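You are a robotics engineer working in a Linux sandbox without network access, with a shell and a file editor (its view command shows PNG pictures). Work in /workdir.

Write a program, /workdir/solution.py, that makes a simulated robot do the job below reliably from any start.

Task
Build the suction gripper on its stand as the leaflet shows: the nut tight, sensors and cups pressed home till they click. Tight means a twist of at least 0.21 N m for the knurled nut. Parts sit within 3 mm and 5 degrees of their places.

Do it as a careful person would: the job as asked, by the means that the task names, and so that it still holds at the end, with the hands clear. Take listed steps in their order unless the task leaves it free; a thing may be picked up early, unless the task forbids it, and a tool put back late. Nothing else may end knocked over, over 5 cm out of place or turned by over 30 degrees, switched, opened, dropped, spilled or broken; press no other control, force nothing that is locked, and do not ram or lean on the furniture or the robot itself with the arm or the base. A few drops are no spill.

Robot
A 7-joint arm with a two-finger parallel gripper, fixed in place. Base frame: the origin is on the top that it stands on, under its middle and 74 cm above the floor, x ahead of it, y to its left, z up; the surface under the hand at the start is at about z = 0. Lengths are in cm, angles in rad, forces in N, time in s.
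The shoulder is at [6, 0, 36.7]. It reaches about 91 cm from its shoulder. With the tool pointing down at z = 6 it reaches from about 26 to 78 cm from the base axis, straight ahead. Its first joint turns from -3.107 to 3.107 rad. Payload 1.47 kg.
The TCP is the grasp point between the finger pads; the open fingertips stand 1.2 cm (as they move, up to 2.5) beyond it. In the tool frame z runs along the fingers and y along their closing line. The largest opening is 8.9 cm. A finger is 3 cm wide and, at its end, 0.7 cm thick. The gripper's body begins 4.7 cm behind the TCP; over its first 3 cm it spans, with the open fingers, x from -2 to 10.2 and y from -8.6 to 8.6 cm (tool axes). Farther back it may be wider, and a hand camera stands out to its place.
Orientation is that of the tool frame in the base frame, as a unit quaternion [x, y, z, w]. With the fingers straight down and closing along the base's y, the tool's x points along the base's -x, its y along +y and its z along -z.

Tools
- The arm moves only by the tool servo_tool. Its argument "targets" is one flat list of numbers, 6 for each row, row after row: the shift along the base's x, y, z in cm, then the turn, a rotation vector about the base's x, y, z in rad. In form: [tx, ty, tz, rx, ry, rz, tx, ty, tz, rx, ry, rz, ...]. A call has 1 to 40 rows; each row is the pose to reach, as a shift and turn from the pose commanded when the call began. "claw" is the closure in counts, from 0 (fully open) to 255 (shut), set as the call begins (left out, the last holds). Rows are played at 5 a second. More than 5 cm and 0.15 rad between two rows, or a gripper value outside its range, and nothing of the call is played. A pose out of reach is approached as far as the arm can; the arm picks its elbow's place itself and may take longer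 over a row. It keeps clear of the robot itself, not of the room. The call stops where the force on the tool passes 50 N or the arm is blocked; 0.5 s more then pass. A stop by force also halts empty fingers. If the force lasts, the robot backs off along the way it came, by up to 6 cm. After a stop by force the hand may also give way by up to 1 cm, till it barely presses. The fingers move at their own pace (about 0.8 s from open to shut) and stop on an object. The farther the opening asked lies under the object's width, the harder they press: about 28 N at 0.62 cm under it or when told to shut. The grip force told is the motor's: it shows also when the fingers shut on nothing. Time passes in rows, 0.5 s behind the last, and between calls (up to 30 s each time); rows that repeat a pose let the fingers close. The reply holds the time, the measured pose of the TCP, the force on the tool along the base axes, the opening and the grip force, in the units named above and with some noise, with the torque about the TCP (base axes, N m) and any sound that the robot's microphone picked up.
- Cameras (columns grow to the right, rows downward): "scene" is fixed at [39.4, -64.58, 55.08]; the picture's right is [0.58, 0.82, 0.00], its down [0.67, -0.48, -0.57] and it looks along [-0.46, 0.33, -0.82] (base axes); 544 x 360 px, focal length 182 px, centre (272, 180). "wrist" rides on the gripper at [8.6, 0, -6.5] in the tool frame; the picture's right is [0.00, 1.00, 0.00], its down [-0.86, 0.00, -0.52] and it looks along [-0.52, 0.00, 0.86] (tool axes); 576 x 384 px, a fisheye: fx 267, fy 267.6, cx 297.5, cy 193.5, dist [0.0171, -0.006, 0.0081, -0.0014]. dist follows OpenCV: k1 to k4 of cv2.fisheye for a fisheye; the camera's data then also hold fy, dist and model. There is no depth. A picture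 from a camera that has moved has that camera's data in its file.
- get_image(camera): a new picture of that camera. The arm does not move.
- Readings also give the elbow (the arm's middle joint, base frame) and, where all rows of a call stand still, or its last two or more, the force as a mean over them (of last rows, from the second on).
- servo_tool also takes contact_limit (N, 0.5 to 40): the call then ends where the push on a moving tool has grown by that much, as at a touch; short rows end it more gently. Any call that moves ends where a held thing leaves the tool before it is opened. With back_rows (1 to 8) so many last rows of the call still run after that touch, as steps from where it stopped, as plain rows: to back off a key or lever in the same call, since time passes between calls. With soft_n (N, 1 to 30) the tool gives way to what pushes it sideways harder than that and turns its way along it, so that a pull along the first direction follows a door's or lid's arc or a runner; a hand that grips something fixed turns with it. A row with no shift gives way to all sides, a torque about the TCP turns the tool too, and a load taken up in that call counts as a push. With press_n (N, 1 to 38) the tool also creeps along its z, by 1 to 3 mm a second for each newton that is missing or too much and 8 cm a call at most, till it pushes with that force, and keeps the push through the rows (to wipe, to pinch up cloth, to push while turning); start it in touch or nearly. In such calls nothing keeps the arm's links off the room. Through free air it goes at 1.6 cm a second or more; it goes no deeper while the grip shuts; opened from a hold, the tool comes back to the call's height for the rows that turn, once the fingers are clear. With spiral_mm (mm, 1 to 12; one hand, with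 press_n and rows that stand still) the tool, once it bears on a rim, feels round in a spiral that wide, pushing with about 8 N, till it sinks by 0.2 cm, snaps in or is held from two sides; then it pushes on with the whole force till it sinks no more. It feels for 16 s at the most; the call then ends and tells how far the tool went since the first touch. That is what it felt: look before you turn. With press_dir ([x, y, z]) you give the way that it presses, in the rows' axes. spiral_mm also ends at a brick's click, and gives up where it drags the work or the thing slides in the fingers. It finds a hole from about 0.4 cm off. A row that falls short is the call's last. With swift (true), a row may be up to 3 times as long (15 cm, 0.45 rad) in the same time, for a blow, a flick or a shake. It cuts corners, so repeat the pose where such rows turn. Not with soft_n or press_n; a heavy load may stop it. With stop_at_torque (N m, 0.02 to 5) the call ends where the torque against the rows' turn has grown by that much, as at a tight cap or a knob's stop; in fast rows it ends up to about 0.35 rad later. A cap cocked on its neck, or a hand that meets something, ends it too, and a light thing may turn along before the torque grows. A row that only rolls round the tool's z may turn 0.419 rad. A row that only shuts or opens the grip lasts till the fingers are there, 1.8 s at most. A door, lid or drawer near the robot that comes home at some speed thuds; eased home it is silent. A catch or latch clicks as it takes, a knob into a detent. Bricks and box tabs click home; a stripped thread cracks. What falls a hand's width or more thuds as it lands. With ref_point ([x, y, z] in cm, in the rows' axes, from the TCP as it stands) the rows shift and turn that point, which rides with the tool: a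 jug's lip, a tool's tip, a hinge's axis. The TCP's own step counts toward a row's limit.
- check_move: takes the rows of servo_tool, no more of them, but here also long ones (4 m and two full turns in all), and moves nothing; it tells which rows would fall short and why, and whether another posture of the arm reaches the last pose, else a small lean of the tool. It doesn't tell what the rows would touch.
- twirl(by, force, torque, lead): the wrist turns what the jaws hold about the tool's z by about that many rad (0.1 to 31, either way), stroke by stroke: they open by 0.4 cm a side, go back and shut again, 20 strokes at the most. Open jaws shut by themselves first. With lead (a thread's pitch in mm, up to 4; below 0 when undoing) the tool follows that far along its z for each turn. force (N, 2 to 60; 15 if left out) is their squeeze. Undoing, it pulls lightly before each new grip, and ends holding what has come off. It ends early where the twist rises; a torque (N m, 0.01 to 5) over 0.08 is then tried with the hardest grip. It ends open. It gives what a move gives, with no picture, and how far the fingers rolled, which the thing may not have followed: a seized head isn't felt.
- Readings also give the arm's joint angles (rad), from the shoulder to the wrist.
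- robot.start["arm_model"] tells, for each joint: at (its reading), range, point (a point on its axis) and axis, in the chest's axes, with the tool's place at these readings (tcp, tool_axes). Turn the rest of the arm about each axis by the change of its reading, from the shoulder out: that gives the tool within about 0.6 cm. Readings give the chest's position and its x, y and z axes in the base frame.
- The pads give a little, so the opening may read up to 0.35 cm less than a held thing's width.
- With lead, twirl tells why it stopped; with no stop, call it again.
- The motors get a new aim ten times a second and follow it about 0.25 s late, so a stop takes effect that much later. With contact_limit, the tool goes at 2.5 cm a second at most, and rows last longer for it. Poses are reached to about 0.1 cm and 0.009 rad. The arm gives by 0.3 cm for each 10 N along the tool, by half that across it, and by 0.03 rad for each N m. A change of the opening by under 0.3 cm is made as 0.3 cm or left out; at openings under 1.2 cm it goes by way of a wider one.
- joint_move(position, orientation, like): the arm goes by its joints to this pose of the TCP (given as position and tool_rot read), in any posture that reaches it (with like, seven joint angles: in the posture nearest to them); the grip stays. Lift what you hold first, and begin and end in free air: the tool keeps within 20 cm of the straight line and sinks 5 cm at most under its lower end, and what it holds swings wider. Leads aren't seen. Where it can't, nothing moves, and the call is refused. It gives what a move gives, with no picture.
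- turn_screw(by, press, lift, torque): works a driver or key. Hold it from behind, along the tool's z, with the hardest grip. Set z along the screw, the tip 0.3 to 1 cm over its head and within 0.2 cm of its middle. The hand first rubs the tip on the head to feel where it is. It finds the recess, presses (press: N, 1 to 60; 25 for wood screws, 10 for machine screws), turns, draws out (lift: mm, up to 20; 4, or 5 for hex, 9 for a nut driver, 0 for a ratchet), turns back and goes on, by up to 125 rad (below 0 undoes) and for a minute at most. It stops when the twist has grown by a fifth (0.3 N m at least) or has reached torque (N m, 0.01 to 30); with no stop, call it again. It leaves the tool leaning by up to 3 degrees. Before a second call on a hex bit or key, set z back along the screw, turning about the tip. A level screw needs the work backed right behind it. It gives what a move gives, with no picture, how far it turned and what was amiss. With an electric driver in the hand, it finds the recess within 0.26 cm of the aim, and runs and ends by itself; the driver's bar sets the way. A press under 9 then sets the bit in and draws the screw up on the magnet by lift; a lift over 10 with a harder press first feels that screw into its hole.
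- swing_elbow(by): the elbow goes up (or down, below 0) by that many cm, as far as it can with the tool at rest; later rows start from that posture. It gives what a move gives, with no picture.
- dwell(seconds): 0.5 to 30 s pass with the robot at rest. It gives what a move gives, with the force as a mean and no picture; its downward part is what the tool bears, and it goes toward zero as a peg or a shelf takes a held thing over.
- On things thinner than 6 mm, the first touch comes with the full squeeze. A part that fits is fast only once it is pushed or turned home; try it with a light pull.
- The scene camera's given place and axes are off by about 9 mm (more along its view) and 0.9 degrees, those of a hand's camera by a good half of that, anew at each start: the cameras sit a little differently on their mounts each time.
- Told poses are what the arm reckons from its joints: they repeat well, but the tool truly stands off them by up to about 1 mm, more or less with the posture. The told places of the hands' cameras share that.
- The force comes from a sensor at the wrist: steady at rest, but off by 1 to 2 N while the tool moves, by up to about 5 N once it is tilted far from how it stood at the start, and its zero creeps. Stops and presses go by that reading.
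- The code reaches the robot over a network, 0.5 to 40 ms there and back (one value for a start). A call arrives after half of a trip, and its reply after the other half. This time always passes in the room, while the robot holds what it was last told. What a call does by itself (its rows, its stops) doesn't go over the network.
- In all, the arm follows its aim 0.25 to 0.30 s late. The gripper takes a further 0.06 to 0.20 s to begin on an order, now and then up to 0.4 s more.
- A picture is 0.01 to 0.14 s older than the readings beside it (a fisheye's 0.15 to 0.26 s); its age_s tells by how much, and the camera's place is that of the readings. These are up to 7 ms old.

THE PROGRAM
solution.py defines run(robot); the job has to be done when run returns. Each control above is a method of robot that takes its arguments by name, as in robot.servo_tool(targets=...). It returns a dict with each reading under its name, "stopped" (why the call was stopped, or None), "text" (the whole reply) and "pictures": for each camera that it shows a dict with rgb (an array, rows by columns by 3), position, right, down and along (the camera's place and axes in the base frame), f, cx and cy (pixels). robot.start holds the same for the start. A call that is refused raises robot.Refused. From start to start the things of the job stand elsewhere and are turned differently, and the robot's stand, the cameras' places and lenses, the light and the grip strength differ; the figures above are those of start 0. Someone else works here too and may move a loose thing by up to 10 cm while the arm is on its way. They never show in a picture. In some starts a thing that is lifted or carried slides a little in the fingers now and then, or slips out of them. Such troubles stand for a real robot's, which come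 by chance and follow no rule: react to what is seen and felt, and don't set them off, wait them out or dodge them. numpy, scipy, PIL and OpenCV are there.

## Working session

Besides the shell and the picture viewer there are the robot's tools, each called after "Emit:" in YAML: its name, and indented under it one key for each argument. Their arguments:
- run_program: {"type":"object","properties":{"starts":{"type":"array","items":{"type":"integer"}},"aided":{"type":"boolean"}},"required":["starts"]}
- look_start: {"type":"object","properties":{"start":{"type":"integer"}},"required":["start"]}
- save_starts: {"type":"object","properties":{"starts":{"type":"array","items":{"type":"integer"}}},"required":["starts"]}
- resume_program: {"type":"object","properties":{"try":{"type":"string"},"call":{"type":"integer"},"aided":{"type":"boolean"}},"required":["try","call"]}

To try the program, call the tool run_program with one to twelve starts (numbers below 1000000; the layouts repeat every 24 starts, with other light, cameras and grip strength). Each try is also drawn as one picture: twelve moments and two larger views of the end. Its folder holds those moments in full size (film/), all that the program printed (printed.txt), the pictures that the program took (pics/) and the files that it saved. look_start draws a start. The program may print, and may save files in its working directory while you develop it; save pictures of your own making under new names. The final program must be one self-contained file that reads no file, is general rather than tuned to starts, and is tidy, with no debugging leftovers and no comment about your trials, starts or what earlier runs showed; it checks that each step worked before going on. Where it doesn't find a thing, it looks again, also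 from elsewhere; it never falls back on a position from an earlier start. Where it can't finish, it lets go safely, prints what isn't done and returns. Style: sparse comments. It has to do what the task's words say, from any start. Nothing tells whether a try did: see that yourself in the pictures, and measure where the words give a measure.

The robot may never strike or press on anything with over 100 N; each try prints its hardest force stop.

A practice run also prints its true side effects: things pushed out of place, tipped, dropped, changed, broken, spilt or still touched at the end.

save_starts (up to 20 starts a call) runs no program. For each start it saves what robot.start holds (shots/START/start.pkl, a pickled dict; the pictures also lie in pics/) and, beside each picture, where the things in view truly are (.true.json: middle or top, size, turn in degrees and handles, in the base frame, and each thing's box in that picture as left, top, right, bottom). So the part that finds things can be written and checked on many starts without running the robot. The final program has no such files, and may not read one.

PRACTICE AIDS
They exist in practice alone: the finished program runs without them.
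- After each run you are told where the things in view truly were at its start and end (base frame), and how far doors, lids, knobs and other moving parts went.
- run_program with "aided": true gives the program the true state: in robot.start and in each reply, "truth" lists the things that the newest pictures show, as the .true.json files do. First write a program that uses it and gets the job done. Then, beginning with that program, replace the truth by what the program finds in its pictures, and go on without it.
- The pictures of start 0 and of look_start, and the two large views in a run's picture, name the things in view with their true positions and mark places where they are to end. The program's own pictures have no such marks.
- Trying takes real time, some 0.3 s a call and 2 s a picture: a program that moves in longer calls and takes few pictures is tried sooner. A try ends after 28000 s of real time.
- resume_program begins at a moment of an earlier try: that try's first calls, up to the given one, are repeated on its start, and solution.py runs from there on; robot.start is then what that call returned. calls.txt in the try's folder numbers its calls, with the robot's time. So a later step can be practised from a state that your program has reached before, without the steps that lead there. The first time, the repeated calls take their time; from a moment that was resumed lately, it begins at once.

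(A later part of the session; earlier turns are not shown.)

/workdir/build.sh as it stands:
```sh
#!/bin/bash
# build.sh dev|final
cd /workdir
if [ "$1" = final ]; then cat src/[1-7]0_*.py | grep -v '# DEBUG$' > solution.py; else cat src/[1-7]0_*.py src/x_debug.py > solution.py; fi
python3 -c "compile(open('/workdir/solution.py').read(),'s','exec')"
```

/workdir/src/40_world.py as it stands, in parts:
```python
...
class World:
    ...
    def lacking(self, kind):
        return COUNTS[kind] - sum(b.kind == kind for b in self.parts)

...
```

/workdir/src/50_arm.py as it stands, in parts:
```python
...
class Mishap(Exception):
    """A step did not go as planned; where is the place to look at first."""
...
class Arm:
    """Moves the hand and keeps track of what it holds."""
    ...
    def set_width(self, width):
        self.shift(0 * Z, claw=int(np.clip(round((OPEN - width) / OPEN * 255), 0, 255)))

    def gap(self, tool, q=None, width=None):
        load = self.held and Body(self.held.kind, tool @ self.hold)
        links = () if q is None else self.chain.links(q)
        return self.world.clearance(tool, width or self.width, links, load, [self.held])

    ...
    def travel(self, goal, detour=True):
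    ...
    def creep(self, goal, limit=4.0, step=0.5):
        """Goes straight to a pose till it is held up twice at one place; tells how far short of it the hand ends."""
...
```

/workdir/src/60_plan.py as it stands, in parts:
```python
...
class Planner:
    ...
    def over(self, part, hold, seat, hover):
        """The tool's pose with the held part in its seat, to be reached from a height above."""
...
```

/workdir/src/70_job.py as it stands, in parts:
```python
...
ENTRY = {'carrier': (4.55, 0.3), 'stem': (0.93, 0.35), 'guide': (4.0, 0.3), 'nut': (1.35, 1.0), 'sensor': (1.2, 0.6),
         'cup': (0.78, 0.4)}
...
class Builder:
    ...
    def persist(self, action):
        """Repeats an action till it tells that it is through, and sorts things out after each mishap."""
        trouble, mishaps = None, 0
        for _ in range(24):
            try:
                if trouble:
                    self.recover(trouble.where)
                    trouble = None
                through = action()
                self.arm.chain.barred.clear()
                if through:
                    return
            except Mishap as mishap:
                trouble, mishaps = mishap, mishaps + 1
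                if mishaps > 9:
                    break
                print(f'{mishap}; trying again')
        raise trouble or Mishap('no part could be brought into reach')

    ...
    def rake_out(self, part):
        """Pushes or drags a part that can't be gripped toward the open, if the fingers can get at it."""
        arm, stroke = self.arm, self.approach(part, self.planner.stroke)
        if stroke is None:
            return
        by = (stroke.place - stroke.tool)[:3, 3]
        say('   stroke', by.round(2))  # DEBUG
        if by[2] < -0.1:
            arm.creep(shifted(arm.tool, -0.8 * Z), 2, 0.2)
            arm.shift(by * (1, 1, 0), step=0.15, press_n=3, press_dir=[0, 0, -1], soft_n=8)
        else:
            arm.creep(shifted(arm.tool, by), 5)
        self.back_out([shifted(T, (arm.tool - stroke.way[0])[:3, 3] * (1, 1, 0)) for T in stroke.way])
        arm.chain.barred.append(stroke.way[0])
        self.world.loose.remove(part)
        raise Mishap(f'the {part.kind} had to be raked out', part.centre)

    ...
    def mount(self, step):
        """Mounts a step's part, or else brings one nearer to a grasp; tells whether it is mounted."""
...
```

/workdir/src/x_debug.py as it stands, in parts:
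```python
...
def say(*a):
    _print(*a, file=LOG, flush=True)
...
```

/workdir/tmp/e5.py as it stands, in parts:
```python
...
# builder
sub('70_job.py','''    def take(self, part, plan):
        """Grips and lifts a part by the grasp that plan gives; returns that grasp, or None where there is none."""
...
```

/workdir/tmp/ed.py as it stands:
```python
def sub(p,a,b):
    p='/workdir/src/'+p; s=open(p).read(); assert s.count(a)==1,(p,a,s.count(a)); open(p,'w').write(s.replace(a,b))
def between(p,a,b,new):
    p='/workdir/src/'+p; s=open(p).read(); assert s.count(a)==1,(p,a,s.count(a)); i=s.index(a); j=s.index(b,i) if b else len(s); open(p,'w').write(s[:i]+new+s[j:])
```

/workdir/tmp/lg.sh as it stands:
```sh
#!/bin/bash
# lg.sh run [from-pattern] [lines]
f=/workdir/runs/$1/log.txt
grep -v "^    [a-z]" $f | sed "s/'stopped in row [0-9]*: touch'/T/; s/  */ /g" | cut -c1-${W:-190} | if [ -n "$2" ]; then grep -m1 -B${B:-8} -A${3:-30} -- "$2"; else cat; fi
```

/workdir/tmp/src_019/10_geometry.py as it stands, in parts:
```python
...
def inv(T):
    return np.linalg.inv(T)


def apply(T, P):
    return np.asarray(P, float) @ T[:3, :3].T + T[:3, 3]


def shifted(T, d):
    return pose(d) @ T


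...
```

```bash
cd /workdir && W=170 tmp/lg.sh $(ls runs | tail -1) | grep -v "posture\|elbow\|seen@\|learn@\|base moved\|confirm\|width" | head -70
```

```text
 take sensor [62.55 13.36 0. ] yaw 0.0 tilt 0 by [62.55 13.36 4.6 ] yaw 13.3 tilt 180 open 2.9 cost 0.00 legs 2 False
 hold@13 w 1.39 firm [-0.01 0.01 0.01] [ 0. -0.1 0. ] 0.87 34 slid [-0.01 0.01 0.01] [ 0. -0.1 0. ] 0.87 34 err [ 0.1 0. -0. ] T1 
 |16 661.4 [27.46, 26.45, 14.08] F [-0.1, -0.8, 0.5] w 1.36 [T]
 |17 662.3 [27.46, 26.44, 14.05] F [-0.1, -0.4, 0.0] w 1.36 [T]
 sink short 0.98 off [0.03 0. ]
 |18 669.2 [27.62, 26.39, 13.26] F [-0.6, -0.2, 1.2] w 1.36 ['the tool went since the first touch: [0.13, -0.08, 0.02]', 'stopped in row 3: it sank and bears again, or is
 |19 670.2 [27.62, 26.39, 13.26] F [-0.7, -0.4, 1.8] w 1.36 [T]
 |20 671.2 [27.63, 26.4, 13.25] F [-0.9, -0.8, 2.3] w 1.36 [T]
 sink short 0.18 off [ 0.2 -0.04]
 |25 677.1 [27.49, 26.47, 14.98] F [-0.2, -0.5, 0.6] w 0.0 [T]
 |26 678.1 [27.5, 26.48, 14.98] F [-0.1, -0.5, 0.8] w 0.0 [T]
 touch [0.01 0.03 0.24] zero 0.2
 |29 680.9 [27.49, 26.54, 14.84] F [-4.7, -3.6, 15.3] w 0.0 ['heard: snap']
 press True [-4.7 -3.6 15.3] [0. 0.09 0.1 ]
 mounted@31 [27.46 26.49 8.38] yaw 1.0 tilt 0 score 0.92 68 err [ 0.1 -0. -0.1] T0
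 take sensor [35.36 32.99 0.37] yaw -75.7 tilt 55 by [35.69 32.78 4.96] yaw 178.3 tilt 152 open 0.0 cost 0.68 legs 4 [33.57 34.9 4.66] yaw 178.3 tilt 152
 doubt@36 0.58 70
 stroke [-2.12 2.12 -0.3 ]
 |50 735.9 [35.76, 32.75, 4.49] F [0.6, -0.7, 0.3] w 0.0 [T]
 |51 736.9 [35.76, 32.76, 4.5] F [0.6, -0.4, 0.5] w 0.0 [T]
## the sensor had to be raked out; trying again
world@68 stand [33.09 26.5 -0.01] yaw 0.0 tilt 0 mount [ 0.21 -0.01 -0.92] extent [-58. 60. -41. 37.] leaflet 0.00 lacking []
 take sensor [35.12 28.33 2.5 ] yaw -86.0 tilt 106 by [35.29 32.41 5.32] yaw 13.4 tilt 141 open 0.0 cost 1.50 legs 4 [35.28 35.41 5.02] yaw 13.4 tilt 141
 doubt@72 0.58 51
 take sensor [35.35 33.22 0.69] yaw -88.6 tilt 59 by [35.19 32.37 5.28] yaw -177.8 tilt 166 open 0.0 cost 0.29 legs 2 [34.04 35.14 4.98] yaw -177.8 tilt 166
 doubt@83 0.53 62
 stroke [-1.15 2.77 -0.3 ]
 |96 851.3 [35.13, 32.36, 4.66] F [0.5, 1.1, -0.1] w 0.0 [T]
## the sensor had to be raked out; trying again
world@111 stand [33.09 26.5 -0.01] yaw 0.0 tilt 0 mount [ 0.21 -0.01 -0.92] extent [-58. 60. -41. 37.] leaflet 0.00 lacking []
 take sensor [34.23 33.83 1.04] yaw 27.4 tilt 95 by [34.35 33.2 3.87] yaw 32.4 tilt 149 open 0.0 cost -0.75 legs 2 [30.1 37.45 3.87] yaw 32.4 tilt 149
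 doubt@115 0.53 72
 stroke [-4.24 4.24 0. ]
 |127 920.3 [33.71, 33.94, 3.97] F [0.9, -0.5, 0.5] w 0.0 [T]
 |128 921.5 [33.5, 34.1, 3.97] F [0.5, -0.8, 0.4] w 0.0 [T]
 |129 922.6 [33.18, 34.42, 4.01] F [0.7, -0.6, 0.6] w 0.0 [T]
 |130 923.7 [32.93, 34.62, 3.94] F [0.8, -0.6, 0.5] w 0.0 [T]
 |131 924.9 [32.65, 35.0, 4.0] F [0.6, -0.3, 0.6] w 0.0 [T]
## the sensor had to be raked out; trying again
world@144 stand [33.09 26.5 -0.01] yaw 0.0 tilt 0 mount [ 0.21 -0.01 -0.92] extent [-58. 60. -41. 37.] leaflet 0.00 lacking []
 take sensor [33.06 35.55 1.03] yaw 33.9 tilt 95 by [31.88 33.04 3.42] yaw 10.0 tilt 157 open 0.0 cost -1.53 legs 2 [31.88 36.04 3.42] yaw 10.0 tilt 157
 stroke [-0. 3. 0.]
 |151 969.1 [31.79, 33.62, 3.45] F [0.7, -0.7, -0.2] w 0.0 [T]
 |152 970.3 [31.98, 34.2, 3.52] F [0.8, -1.9, 2.2] w 0.0 [T]
 |153 971.3 [31.9, 34.33, 3.55] F [0.8, -1.8, 2.6] w 0.0 [T]
 |154 972.3 [31.94, 34.36, 3.55] F [0.5, -2.2, 3.9] w 0.0 [T]
## the sensor had to be raked out; trying again
world@167 stand [33.09 26.5 -0.01] yaw 0.0 tilt 0 mount [ 0.21 -0.01 -0.92] extent [-58. 60. -41. 37.] leaflet 0.00 lacking []
 take sensor [32.58 36.65 1.22] yaw 76.2 tilt 97 by [30.23 34.52 2.95] yaw 42.1 tilt 169 open 2.9 cost 9.07 legs 2 [49.88 2.44 2.87] yaw 3.2 tilt 169
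 doubt@171 0.49 69
 |188 1029.3 [49.94, 2.39, 18.83] F [0.0, -0.6, -0.1] w 1.36 ['out of reach, approached as far as the arm can: row 1']
 hold@190 w 1.36 firm [ 0. -0.05 0.01] [-0. -0. -0.] 0.82 43 slid [ 0. -0.05 0.01] [-0. -0. -0.] 0.82 43 err [-0.1 0.1 0. ] T97 
 |192 1035.1 [49.87, 2.34, 2.88] F [-0.1, -0.6, 0.8] w 1.36 [T]
 |193 1036.1 [49.87, 2.36, 2.88] F [0.0, -0.6, 0.9] w 1.36 [T]
 put down short -0.01
 doubt@196 0.55 70
 put@202 [53.1 2.62 1.05] yaw 3.2 tilt 95 score 0.55 223 err [ 0. 0. -0.] T96
 take sensor [53.1 2.62 1.05] yaw 3.2 tilt 95 by [49.24 2.4 2.77] yaw 3.2 tilt 123 open 2.9 cost 3.34 legs 2 [53.16 2.62 3.7 ] yaw 3.2 tilt 142
 |205 1056.2 [49.2, 2.33, 14.6] F [0.8, -1.1, 2.2] w 2.87 ['out of reach, approached as far as the arm can: row 1']
 hold@216 w 1.36 firm [-0. -0. -0.04] [0. 0. 0.] 0.43 15 slid [-0.08 -0.01 -0.08] [ 0. 0.2 -0. ] 0.61 15 err [ 0.1 -0. -0.1] T2 
 |218 1076.7 [53.15, 2.65, 3.65] F [-0.1, -0.9, 1.0] w 1.36 [T]
 |219 1077.8 [53.16, 2.64, 3.65] F [0.0, -0.9, 0.7] w 1.36 [T]
 put down short 0.00
 put@222 [50.98 2.56 -0. ] yaw -176.7 tilt 0 score 0.72 81 err [-0. 0.1 -0. ] T0
 take sensor [50.98 2.56 -0. ] yaw -176.7 tilt 0 by [50.98 2.56 4.59] yaw 3.3 tilt 180 open 2.9 cost 0.00 legs 2 False
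 hold@235 w 1.36 firm [-0.01 0.03 0. ] [ 0. -0. 0.] 0.90 32 slid [-0.01 0.03 0. ] [ 0. -0. 0.] 0.90 32 err [ 0.1 0.1 -0. ] T1 
 |238 1101.6 [38.46, 26.69, 13.16] F [0.0, -0.8, 1.3] w 1.36 [T]
 |239 1102.7 [38.44, 26.65, 13.16] F [0.6, -0.7, 1.1] w 1.36 [T]
 sink short 0.15 off [-0.01 0.03]
 |244 1108.6 [38.56, 26.66, 14.97] F [0.2, -0.7, 0.7] w 0.0 [T]
```

```bash
cd /workdir/tmp && cat > e6.py <<'E'
from ed import *
sub('70_job.py',"arm.creep(shifted(arm.tool, by), 5)","arm.creep(shifted(arm.tool, by), 9)")
sub('70_job.py',"for _ in range(24):","for _ in range(30):")
sub('70_job.py',"if mishaps > 9:","if mishaps > 11:")
E
python e6.py; cd ..; cat > tmp/drop.py <<'E'

_travel = Arm.travel
DROPS = {'rng': None}
def _insert(self, part, base, seat, inner=Builder.insert):
    if DROPS['rng'] is None:
        DROPS['rng'] = np.random.default_rng(int(abs(self.arm.mount[:3, 3] @ (1e4, 1e3, 1e5))))
        DROPS['kinds'] = set(DROPS['rng'].choice(KINDS, NDROP, replace=False))
    rng, arm = DROPS['rng'], self.arm
    if part.kind in DROPS['kinds'] and (part.kind != 'stem' or self.world.lacking('stem') + len([b for b in self.world.loose if b.kind == 'stem']) < 2):
        DROPS['kinds'].remove(part.kind)
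        hover = ENTRY[part.kind][0] + 2 + rng.uniform(1, 3)
        goal = shifted(self.planner.over(part, arm.hold, base.T @ seat, hover), hover * Z)
        at = apply(self.world.stand.T, (rng.uniform(-8, 8), rng.uniform(-8, 6), 0))
        goal[:2, 3] = at[:2]
        while arm.gap(goal) < 1.5: goal = shifted(goal, Z)
        arm.travel(goal)
        held, arm.held = arm.held, None
        arm.set_width(arm.width + 1)
        say('     | drop', arm.tool[:3, 3].round(1), apply(inv(self.world.stand.T), at).round(1))
        raise Mishap(f'the {part.kind} slipped out (test)', held.centre)
    return inner(self, part, base, seat)
Builder.insert = _insert
E
./build.sh dev
```

```text
(no output)
```

Emit:
run_program:
  starts: [36,38,41,43,44,45]
  aided: true

```text
start 36: the program ran to its end; ended at 844 s after 473 calls; force stops 0; side effects: none; picture: runs/031_start36/film.png
truly, at the start (base frame, cm): carrier frame middle [32.1, -14.3, 1.2], turned 103.0 degrees; guide frame middle [23.7, 5.6, 0.5], turned -62.0 degrees; cup stem middle [17.5, -30.7, 3.2], turned 121.0 degrees; cup stem middle [18.9, -43.5, 3.2], turned 13.0 degrees; cup stem middle [44.3, -68.7, 3.2], turned 22.0 degrees; cup stem middle [40.7, -58.4, 3.2], turned -117.0 degrees; suction cup middle [19.9, -38.1, 1.1], turned 76.0 degrees; suction cup middle [17.6, -71.2, 1.1], turned -167.0 degrees; suction cup middle [24.5, -72.8, 1.1], turned -47.0 degrees; suction cup middle [27.1, -38.1, 2.1], turned 24.0 degrees; board sensor middle [38.7, -35.8, 2.0], turned 68.0 degrees; board sensor middle [-0.4, -60.0, 2.0], turned -152.0 degrees; knurled nut middle [13.2, -45.3, 0.8], turned 25.0 degrees; leaflet middle [52.4, -33.0, 13.3], turned -90.0 degrees
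truly, at the end (base frame, cm): carrier frame middle [26.5, -33.0, 7.4], turned 90.0 degrees; guide frame middle [26.5, -33.0, 9.1], turned -90.0 degrees; cup stem middle [22.3, -27.6, 9.4], turned 101.0 degrees; cup stem middle [22.4, -38.6, 9.4], turned -149.0 degrees; suction cup middle [30.7, -27.5, 12.9], turned 146.0 degrees; suction cup middle [22.4, -38.6, 12.9], turned -176.0 degrees; suction cup middle [30.8, -38.5, 12.9], turned -60.0 degrees; suction cup middle [22.3, -27.6, 12.9], turned 11.0 degrees; board sensor middle [26.5, -27.5, 10.4], turned 86.0 degrees; board sensor middle [26.6, -38.5, 10.4], turned -145.0 degrees; knurled nut middle [26.5, -33.0, 10.1], turned -12.0 degrees; leaflet middle [52.4, -33.0, 13.3], turned -90.0 degrees; parts holder middle [25.5, -56.0, 0.8], turned -90.0 degrees
The gripper is built. [473 calls, 85 pictures, 1345 s, cpu 38]

start 38: the program ran to its end; ended at 1208 s after 630 calls; force stops 1, the hardest at 54 N; side effects: none; picture: runs/031_start38/film.png
truly, at the start (base frame, cm): carrier frame middle [18.8, 14.3, 1.2], turned 8.0 degrees; guide frame middle [31.2, 39.9, 0.5], turned -129.0 degrees; cup stem middle [38.0, 5.4, 3.2], turned -21.0 degrees; cup stem middle [18.5, -25.0, 3.2], turned 81.0 degrees; cup stem middle [43.8, -23.1, 3.2], turned 74.0 degrees; cup stem middle [39.0, -3.7, 3.2], turned 175.0 degrees; suction cup middle [32.1, 7.1, 2.1], turned -154.0 degrees; suction cup middle [33.7, -2.7, 2.1], turned -152.0 degrees; suction cup middle [19.0, -33.8, 1.1], turned -9.0 degrees; suction cup middle [18.2, -20.0, 1.1], turned 63.0 degrees; board sensor middle [13.0, -14.2, 2.0], turned -32.0 degrees; board sensor middle [25.5, -33.4, 2.0], turned 129.0 degrees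; knurled nut middle [34.7, -34.4, 0.8], turned 137.0 degrees; leaflet middle [54.4, 4.7, 13.3], turned -95.0 degrees
truly, at the end (base frame, cm): carrier frame middle [31.5, 2.0, 7.4], turned 89.0 degrees; guide frame middle [35.0, 3.7, 9.1], turned -68.0 degrees; cup stem middle [27.2, -3.4, 9.5], turned -123.0 degrees; cup stem middle [27.1, 7.4, 9.5], turned 78.0 degrees; cup stem middle [35.9, 7.5, 9.5], turned 49.0 degrees; cup stem middle [35.6, -3.6, 9.5], turned 123.0 degrees; suction cup middle [20.5, -43.0, 1.1], turned 55.0 degrees; suction cup middle [8.5, 45.1, 1.1], turned 2.0 degrees; suction cup middle [19.0, -33.8, 1.1], turned -9.0 degrees; suction cup middle [18.2, -20.0, 1.1], turned 63.0 degrees; board sensor middle [13.0, -14.2, 2.0], turned -32.0 degrees; board sensor middle [25.5, -33.4, 2.0], turned 129.0 degrees; knurled nut middle [34.7, -34.4, 0.8], turned 137.0 degrees; leaflet middle [54.4, 4.7, 13.3], turned -95.0 degrees; parts holder middle [30.5, -21.0, 0.8], turned -90.0 degrees
; trying again | the guide slipped out; trying again | the grip on the guide failed; trying again | the guide had to be raked out; trying again | the guide had to be raked out; trying again | the guide had to be raked out; trying again | the guide had to be raked out; trying again | the guide had to be raked out; trying again | the guide had to be raked out; trying again | the guide had to be raked out; trying again | no guide can be gripped; trying again | no guide can be gripped; trying again | Giving up: no guide can be gripped. | Not mounted: guide, nut, sensor, sensor, cup, cup, cup, cup. [630 calls, 125 pictures, 1722 s, cpu 355]

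start 41: the program ran to its end; ended at 818 s after 492 calls; force stops 0; side effects: none; picture: runs/031_start41/film.png
truly, at the start (base frame, cm): carrier frame middle [24.0, -11.6, 1.2], turned -3.0 degrees; guide frame middle [15.6, -26.4, 0.5], turned 4.0 degrees; cup stem middle [49.4, -19.5, 3.2], turned -11.0 degrees; cup stem middle [83.5, -8.9, 3.2], turned -120.0 degrees; cup stem middle [63.5, -0.1, 3.2], turned -49.0 degrees; cup stem middle [51.3, -4.5, 3.2], turned 129.0 degrees; suction cup middle [62.1, -10.7, 2.7], turned -179.0 degrees; suction cup middle [78.2, -23.5, 1.1], turned 38.0 degrees; suction cup middle [40.4, -21.9, 1.1], turned 3.0 degrees; suction cup middle [68.1, -28.2, 1.1], turned 41.0 degrees; board sensor middle [49.3, -38.9, 2.0], turned 77.0 degrees; board sensor middle [71.9, -35.2, 2.0], turned -22.0 degrees; knurled nut middle [49.1, -28.9, 0.8], turned 169.0 degrees
truly, at the end (base frame, cm): carrier frame middle [43.0, -13.5, 7.4], turned -1.0 degrees; guide frame middle [42.9, -13.5, 9.1], turned 0.0 degrees; cup stem middle [37.5, -17.7, 9.4], turned 11.0 degrees; cup stem middle [48.5, -9.4, 9.4], turned -115.0 degrees; cup stem middle [48.5, -17.8, 9.4], turned -52.0 degrees; cup stem middle [37.5, -9.3, 9.4], turned 126.0 degrees; suction cup middle [37.5, -17.7, 12.9], turned -169.0 degrees; suction cup middle [48.5, -9.4, 12.9], turned 104.0 degrees; suction cup middle [37.5, -9.3, 12.9], turned 51.0 degrees; suction cup middle [48.5, -17.8, 12.9], turned 65.0 degrees; board sensor middle [37.4, -13.5, 10.4], turned 119.0 degrees; board sensor middle [48.4, -13.6, 10.4], turned 10.0 degrees; knurled nut middle [43.0, -13.5, 10.1], turned 175.0 degrees; leaflet middle [44.9, 12.7, 13.3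], turned 1.0 degrees; parts holder middle [66.0, -14.5, 0.8], turned 0.0 degrees
the stem slipped out; trying again | the sensor slipped out; trying again | The gripper is built. [492 calls, 92 pictures, 1341 s, cpu 30]

start 43: the program ran to its end; ended at 886 s after 488 calls; force stops 0; side effects: none; picture: runs/031_start43/film.png
truly, at the start (base frame, cm): carrier frame middle [26.5, 9.9, 1.2], turned 96.0 degrees; guide frame middle [-1.8, 28.2, 0.5], turned -46.0 degrees; cup stem middle [41.8, 20.8, 3.2], turned -152.0 degrees; cup stem middle [43.8, 7.9, 3.2], turned 25.0 degrees; cup stem middle [64.4, 39.6, 3.2], turned 148.0 degrees; cup stem middle [54.0, 9.8, 3.2], turned 21.0 degrees; suction cup middle [73.1, 21.3, 1.1], turned -41.0 degrees; suction cup middle [42.4, 39.7, 1.1], turned 79.0 degrees; suction cup middle [59.3, 34.2, 1.1], turned -7.0 degrees; suction cup middle [60.4, 16.0, 1.1], turned 65.0 degrees; board sensor middle [37.4, 20.1, 2.0], turned 30.0 degrees; board sensor middle [22.4, 29.4, 2.0], turned 51.0 degrees; knurled nut middle [64.2, 25.5, 2.4], turned 128.0 degrees
truly, at the end (base frame, cm): carrier frame middle [33.0, 26.5, 7.4], turned -1.0 degrees; guide frame middle [33.0, 26.5, 9.1], turned 179.0 degrees; cup stem middle [38.5, 22.2, 9.4], turned 176.0 degrees; cup stem middle [27.5, 22.4, 9.4], turned 13.0 degrees; suction cup middle [38.6, 30.6, 12.9], turned -58.0 degrees; suction cup middle [27.5, 22.4, 12.9], turned 137.0 degrees; suction cup middle [27.6, 30.8, 12.9], turned -99.0 degrees; suction cup middle [38.5, 22.2, 12.9], turned -27.0 degrees; board sensor middle [27.5, 26.6, 10.4], turned -11.0 degrees; board sensor middle [38.5, 26.4, 10.4], turned -6.0 degrees; knurled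 nut middle [33.0, 26.5, 10.1], turned 74.0 degrees; leaflet middle [36.1, 53.0, 13.3], turned 1.0 degrees; parts holder middle [56.0, 25.5, 0.8], turned 0.0 degrees
the stem slipped out; trying again | the sensor slipped out; trying again | The gripper is built. [488 calls, 87 pictures, 1469 s, cpu 32]

start 44: the program ran to its end; ended at 886 s after 514 calls; force stops 0; side effects: none; picture: runs/031_start44/film.png
truly, at the start (base frame, cm): carrier frame middle [38.7, 12.7, 1.2], turned -176.0 degrees; guide frame middle [19.7, 39.5, 0.5], turned 92.0 degrees; cup stem middle [84.2, 32.7, 3.2], turned 74.0 degrees; cup stem middle [82.4, 28.8, 3.2], turned -178.0 degrees; cup stem middle [60.6, 17.6, 3.2], turned -108.0 degrees; cup stem middle [53.2, 43.4, 3.2], turned -116.0 degrees; suction cup middle [50.2, 16.1, 1.1], turned 89.0 degrees; suction cup middle [40.0, 41.6, 1.1], turned 79.0 degrees; suction cup middle [59.1, 42.9, 1.1], turned 97.0 degrees; suction cup middle [48.1, 38.5, 1.1], turned -122.0 degrees; board sensor middle [40.9, 21.3, 2.0], turned 178.0 degrees; board sensor middle [49.5, 22.4, 2.0], turned 6.0 degrees; knurled nut middle [69.4, 24.3, 2.4], turned 145.0 degrees; parts holder middle [68.0, 30.9, 0.8], turned -4.0 degrees; leaflet middle [48.0, 57.4, 13.3], turned 0.0 degrees
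truly, at the end (base frame, cm): carrier frame middle [48.0, 31.5, 7.4], turned 180.0 degrees; guide frame middle [48.1, 31.6, 9.1], turned 0.0 degrees; cup stem middle [53.6, 27.3, 9.4], turned 167.0 degrees; cup stem middle [42.6, 35.7, 9.4], turned -128.0 degrees; cup stem middle [42.6, 27.3, 9.4], turned -158.0 degrees; suction cup middle [42.6, 27.3, 12.9], turned 69.0 degrees; suction cup middle [42.6, 35.7, 12.9], turned -78.0 degrees; suction cup middle [53.6, 27.3, 12.9], turned 77.0 degrees; suction cup middle [53.6, 35.7, 12.9], turned 151.0 degrees; board sensor middle [42.6, 31.6, 10.4], turned 73.0 degrees; board sensor middle [53.6, 31.6, 10.4], turned -21.0 degrees; knurled nut middle [48.0, 31.5, 10.1], turned 96.0 degrees; leaflet middle [48.0, 57.4, 13.3], turned 0.0 degrees; parts holder middle [68.0, 30.9, 0.8], turned -4.0 degrees
the carrier slipped out; trying again | the stem slipped out; trying again | the stem slipped out; trying again | The gripper is built. [514 calls, 90 pictures, 1498 s, cpu 39]

start 45: the program ran to its end; ended at 947 s after 544 calls; force stops 0; side effects: none; picture: runs/031_start45/film.png
truly, at the start (base frame, cm): carrier frame middle [44.3, 12.0, 1.2], turned 35.0 degrees; guide frame middle [21.3, 10.0, 0.5], turned -79.0 degrees; cup stem middle [58.7, 57.1, 3.2], turned 16.0 degrees; cup stem middle [24.5, 30.7, 3.2], turned 176.0 degrees; cup stem middle [49.9, 24.1, 3.2], turned -98.0 degrees; cup stem middle [60.9, 21.9, 3.2], turned -108.0 degrees; suction cup middle [39.7, 30.9, 1.1], turned -152.0 degrees; suction cup middle [40.3, 48.9, 1.1], turned 132.0 degrees; suction cup middle [65.5, 43.6, 1.1], turned -77.0 degrees; suction cup middle [44.8, 43.5, 2.7], turned -70.0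 degrees; board sensor middle [43.0, 27.5, 2.0], turned 98.0 degrees; board sensor middle [44.5, 56.5, 2.0], turned -108.0 degrees; knurled nut middle [54.3, 59.7, 0.8], turned -178.0 degrees; leaflet middle [14.7, 46.7, 13.3], turned 46.0 degrees
truly, at the end (base frame, cm): carrier frame middle [32.9, 28.0, 7.4], turned 45.0 degrees; guide frame middle [32.9, 27.8, 9.1], turned -136.0 degrees; cup stem middle [33.9, 34.8, 9.4], turned 11.0 degrees; cup stem middle [39.8, 28.8, 9.4], turned 168.0 degrees; cup stem middle [31.9, 21.1, 9.4], turned -82.0 degrees; cup stem middle [26.1, 27.1, 9.4], turned -85.0 degrees; suction cup middle [31.9, 21.1, 12.9], turned -147.0 degrees; suction cup middle [26.1, 27.1, 12.9], turned -148.0 degrees; suction cup middle [33.9, 34.8, 12.9], turned -54.0 degrees; suction cup middle [39.8, 28.8, 12.9], turned -172.0 degrees; board sensor middle [28.9, 24.0, 10.4], turned 107.0 degrees; board sensor middle [36.8, 31.7, 10.4], turned -119.0 degrees; knurled nut middle [32.9, 27.9, 10.1], turned 146.0 degrees; leaflet middle [14.7, 46.7, 13.3], turned 46.0 degrees; parts holder middle [49.8, 43.5, 0.8], turned 45.0 degrees
the cup slipped out; trying again | the cup slipped out; trying again | The gripper is built. [544 calls, 103 pictures, 1570 s, cpu 38]
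```

```bash
cd /workdir; ls; wc -l src/*; W=200 B=8 tmp/lg.sh 031_start38 "guide slipped" 70; ls runs/031_start38 | head -30
```

```text
__pycache__
build.sh
pics
runs
shots
solution.py
src
start0
tmp
   254 src/10_geometry.py
   238 src/20_vision.py
   245 src/30_search.py
   219 src/40_world.py
   256 src/50_arm.py
   268 src/60_plan.py
   476 src/70_job.py
    45 src/base.py
    26 src/exp1.py
    41 src/exp2.py
    53 src/exp3.py
     8 src/exp4.py
    62 src/exp5.py
    20 src/exp6.py
    26 src/x_arm.py
    52 src/x_debug.py
  2289 total
 confirm stem [-0.04 -0. -0.01] score 0.81 71
 mounted@297 [35.77 -3.38 6.26] yaw -90.5 tilt 0 score 0.81 71 err [ 0.2 0.1 -0.1] T0
 |302 477.1 [31.64, 1.8, 23.39] F [0.4, -0.5, -0.6] w 2.36 ['out of reach, approached as far as the arm can: row 1']
 elbow [ 2.2 -15. -4. ] [ 0.5 -5.8 -0.6] 0.11 1.2
 take guide [31.28 39.88 0.02] yaw 51.0 tilt 0 by [31.28 39.88 2.56] yaw 51.0 tilt 180 open 5.1 cost 0.02 legs 2 False
 seen@308 [31.25 39.8 0.01] yaw 51.0 tilt 0 score 0.95 193 err [ 0. -0.1 0. ] T0 Y-129.0
 width 3.6 point [0.07 0.02 1.9 ]
 |313 495.8 [31.61, 2.12, 17.05] F [0.4, -0.6, -0.7] w 0.0 ['stopped in row 14: the held thing left the tool; the commanded pose is now the measured one']
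## the guide slipped out; trying again
world@327 stand [31.55 2.01 0.03] yaw -90.0 tilt 0 mount [-0.55 -0.51 1.55] extent [-58. 60. -41. 37.] leaflet 0.90 lacking []
 |329 523.0 [31.42, 2.55, 23.44] F [0.3, -0.4, -0.7] w 8.87 ['out of reach, approached as far as the arm can: row 1']
 elbow [-0.5 6. -0.7] [-0.2 2.3 -0.1] 0.06 1.0
 |333 529.9 [31.63, 1.74, 23.42] F [0.3, -0.4, -0.6] w 8.87 ['out of reach, approached as far as the arm can: row 1']
 elbow [ 0.8 -8.3 -1.2] [ 0.4 -5.5 -0.6] 0.06 1.0
 take guide [33.97 3.22 10.53] yaw -93.7 tilt 34 by [36.65 8.79 14.91] yaw -1.8 tilt 146 open 3.9 cost 2.65 legs 2 [ 14.7 -45.31 2.61] yaw -53.6 tilt 180
 seen@339 [34.03 3.18 10.49] yaw -93.8 tilt 34 score 0.92 152 err [ 0.1 -0.1 0. ] T33 Y-94.0
 width 0.0
## the grip on the guide failed; trying again
 |348 554.0 [34.1, 2.31, 19.86] F [0.3, -0.4, -0.7] w 8.87 ['out of reach, approached as far as the arm can: row 1']
 elbow [ 0.6 -6. -0.6] [ 0.3 -2.7 -0.1] 0.04 1.1
 |352 558.8 [34.68, 3.43, 19.82] F [0.2, -0.7, -0.5] w 8.87 ['out of reach, approached as far as the arm can: row 1']
 elbow [ 0.7 -5.1 -0.4] [ 0.7 -5.1 -0.4] 0.06 0.8
 |356 563.8 [33.85, 4.23, 19.79] F [0.1, -0.5, -0.6] w 8.87 ['out of reach, approached as far as the arm can: row 1']
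 elbow [ 1.5 -8.9 -1.4] [ 1.1 -6.5 -0.7] 0.09 1.0
world@358 stand [31.55 2.01 0.03] yaw -90.0 tilt 0 mount [-0.55 -0.51 1.55] extent [-58. 60. -41. 37.] leaflet 0.90 lacking []
 |363 579.0 [31.56, 1.82, 23.48] F [0.1, -0.6, -0.6] w 8.87 ['out of reach, approached as far as the arm can: row 1']
 elbow [ 1.2 -9.7 -1.6] [ 0.3 -3. -0.1] 0.08 1.1
 take guide [33.85 3.57 8.64] yaw 94.3 tilt 0 by [29.84 3.59 11.27] yaw 20.7 tilt 180 open 0.0 cost -1.58 legs 2 [31.84 3.59 11.27] yaw 20.7 tilt 180
 seen@369 [33.85 3.57 8.59] yaw 94.4 tilt 0 score 0.76 205 err [ 0. -0. 0.] T0 Y-86.0
 stroke [2. 0. 0.]
 |372 619.0 [31.12, 3.7, 11.19] F [0.4, 1.4, -1.0] w 0.0 [T]
 |373 620.1 [31.09, 3.67, 11.24] F [0.1, 2.2, -1.6] w 0.0 [T]
## the guide had to be raked out; trying again
 |380 630.7 [34.04, 2.62, 21.19] F [0.2, -0.8, -0.5] w 8.87 ['out of reach, approached as far as the arm can: row 1']
 elbow [-0.2 5.9 -0.5] [-0. 2.2 -0. ] 0.1 1.0
world@390 stand [31.55 2.01 0.03] yaw -90.0 tilt 0 mount [-0.55 -0.51 1.55] extent [-58. 60. -41. 37.] leaflet 0.90 lacking []
 |395 655.6 [31.46, 1.88, 23.4] F [0.1, -0.4, -0.6] w 8.87 ['out of reach, approached as far as the arm can: row 1']
 elbow [ 0.9 -6.7 -0.7] [ 0.5 -4.2 -0.2] 0.01 1.0
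 take guide [34.78 3.75 8.66] yaw 107.4 tilt 0 by [31.42 5.14 11.31] yaw 107.0 tilt 176 open 0.0 cost -1.14 legs 2 [32.34 4.75 11.31] yaw 107.0 tilt 176
 seen@401 [34.76 3.62 8.61] yaw 107.4 tilt 0 score 0.81 156 err [ 0.1 -0.1 0. ] T0 Y-73.0
 stroke [ 0.92 -0.38 0. ]
## the guide had to be raked out; trying again
world@421 stand [31.55 2.01 0.03] yaw -90.0 tilt 0 mount [-0.55 -0.51 1.55] extent [-58. 60. -41. 37.] leaflet 0.90 lacking []
 |423 727.2 [31.55, 2.55, 23.39] F [0.0, -0.2, -0.4] w 8.87 ['out of reach, approached as far as the arm can: row 1']
 elbow [-0.5 5.9 -0.6] [-0.1 0.9 -0. ] 0.05 1.1
 |427 734.3 [31.43, 1.87, 23.49] F [0.1, -0.5, -0.5] w 8.87 ['out of reach, approached as far as the arm can: row 1']
 elbow [ 1.2 -9.9 -1.7] [ 0.2 -3.2 -0.2] 0.08 1.2
 take guide [34.87 3.68 8.68] yaw -70.9 tilt 1 by [31.16 5.12 11.36] yaw -66.6 tilt 176 open 0.0 cost -1.19 legs 2 [32.09 4.74 11.36] yaw -66.6 tilt 176
 |432 772.7 [31.11, 5.12, 16.31] F [0.0, -0.6, -0.6] w 0.0 ['out of reach, approached as far as the arm can: row 1']
 elbow [-1.3 5.2 -0.5] [-0.4 1.9 -0.1] 0.06 1.1
 seen@434 [34.88 3.73 8.59] yaw -71.0 tilt 1 score 0.87 188 err [0.1 0.1 0. ] T1 Y-71.0
 stroke [ 0.92 -0.38 0. ]
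## the guide had to be raked out; trying again
world@453 stand [31.55 2.01 0.03] yaw -90.0 tilt 0 mount [-0.55 -0.51 1.55] extent [-58. 60. -41. 37.] leaflet 0.90 lacking []
 |458 810.3 [31.54, 1.82, 23.4] F [-0.1, -0.7, -0.6] w 8.87 ['out of reach, approached as far as the arm can: row 1']
 elbow [ 1.1 -8.2 -1.1] [ 0.8 -6.6 -0.7] 0.05 0.9
 take guide [34.97 3.81 8.67] yaw 111.1 tilt 1 by [30.79 5.56 11.59] yaw 24.3 tilt 167 open 0.0 cost -0.90 legs 2 [31.71 5.18 11.59] yaw 24.3 tilt 167
 seen@464 [34.92 3.76 8.63] yaw 111.1 tilt 1 score 0.84 197 err [ 0. -0. 0.] T1 Y-69.0
 stroke [ 0.92 -0.38 0. ]
## the guide had to be raked out; trying again
world@483 stand [31.55 2.01 0.03] yaw -90.0 tilt 0 mount [-0.55 -0.51 1.55] extent [-58. 60. -41. 37.] leaflet 0.90 lacking []
 |488 885.2 [31.64, 1.8, 23.38] F [-0.2, -1.0, -0.3] w 8.87 ['out of reach, approached as far as the arm can: row 1']
 elbow [ 1.1 -7.8 -0.9] [ 0.7 -5.2 -0.3] 0.07 1.0
 take guide [34.99 3.79 8.67] yaw 111.4 tilt 1 by [31.18 5.21 11.53] yaw -84.5 tilt 166 open 0.0 cost -1.02 legs 2 [32.1 4.83 11.53] yaw -84.5 tilt 166
 |494 925.9 [31.16, 5.16, 16.47] F [0.1, -0.8, 0.0] w 0.0 ['out of reach, approached as far as the arm can: row 1']
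 elbow [-2.5 6.5 -0.9] [-1.6 4.2 -0.4] 0.07 1.1
 seen@496 [35.05 3.8 8.6 ] yaw 111.3 tilt 1 score 0.78 170 err [0.2 0.1 0. ] T1 Y-69.0
 stroke [ 0.92 -0.38 0. ]
## the guide had to be raked out; trying again
world@515 stand [31.55 2.01 0.03] yaw -90.0 tilt 0 mount [-0.55 -0.51 1.55] extent [-58. 60. -41. 37.] leaflet 0.90 lacking []
 |520 964.5 [31.61, 1.72, 23.44] F [-0.4, -0.9, -0.2] w 8.87 ['out of reach, approached as far as the arm can: row 1']
 elbow [ 0.8 -8.1 -1.2] [ 0.4 -5.3 -0.5] 0.16 1.0
 take guide [34.92 3.77 8.68] yaw -69.4 tilt 1 by [30.59 5.33 11.67] yaw 129.7 tilt 162 open 0.0 cost -0.87 legs 2 [31.52 4.94 11.67] yaw 129.7 tilt 162
 seen@526 [35.03 3.6 8.6 ] yaw -69.5 tilt 1 score 0.90 171 err [ 0.1 -0.1 0. ] T1 Y-69.0
 stroke [ 0.92 -0.38 0. ]
## the guide had to be raked out; trying again
world@546 stand [31.55 2.01 0.03] yaw -90.0 tilt 0 mount [-0.55 -0.51 1.55] extent [-58. 60. -41. 37.] leaflet 0.90 lacking []
 |548 1036.5 [31.44, 2.5, 23.45] F [-0.1, -1.0, -0.5] w 8.87 ['out of reach, approached as far as the arm can: row 1']
 elbow [-0.4 7.7 -1. ] [-0.3 4.7 -0.3] 0.09 1.0
calls.txt
film
film.png
log.txt
pics
printed.txt
solution.py
survey0.pkl
survey1.pkl
survey10.pkl
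survey11.pkl
survey12.pkl
survey2.pkl
survey3.pkl
survey4.pkl
survey5.pkl
survey6.pkl
survey7.pkl
survey8.pkl
survey9.pkl
v1.pkl
v10.pkl
v102.pkl
v108.pkl
v114.pkl
v118.pkl
v122.pkl
v128.pkl
v13.pkl
v134.pkl
```

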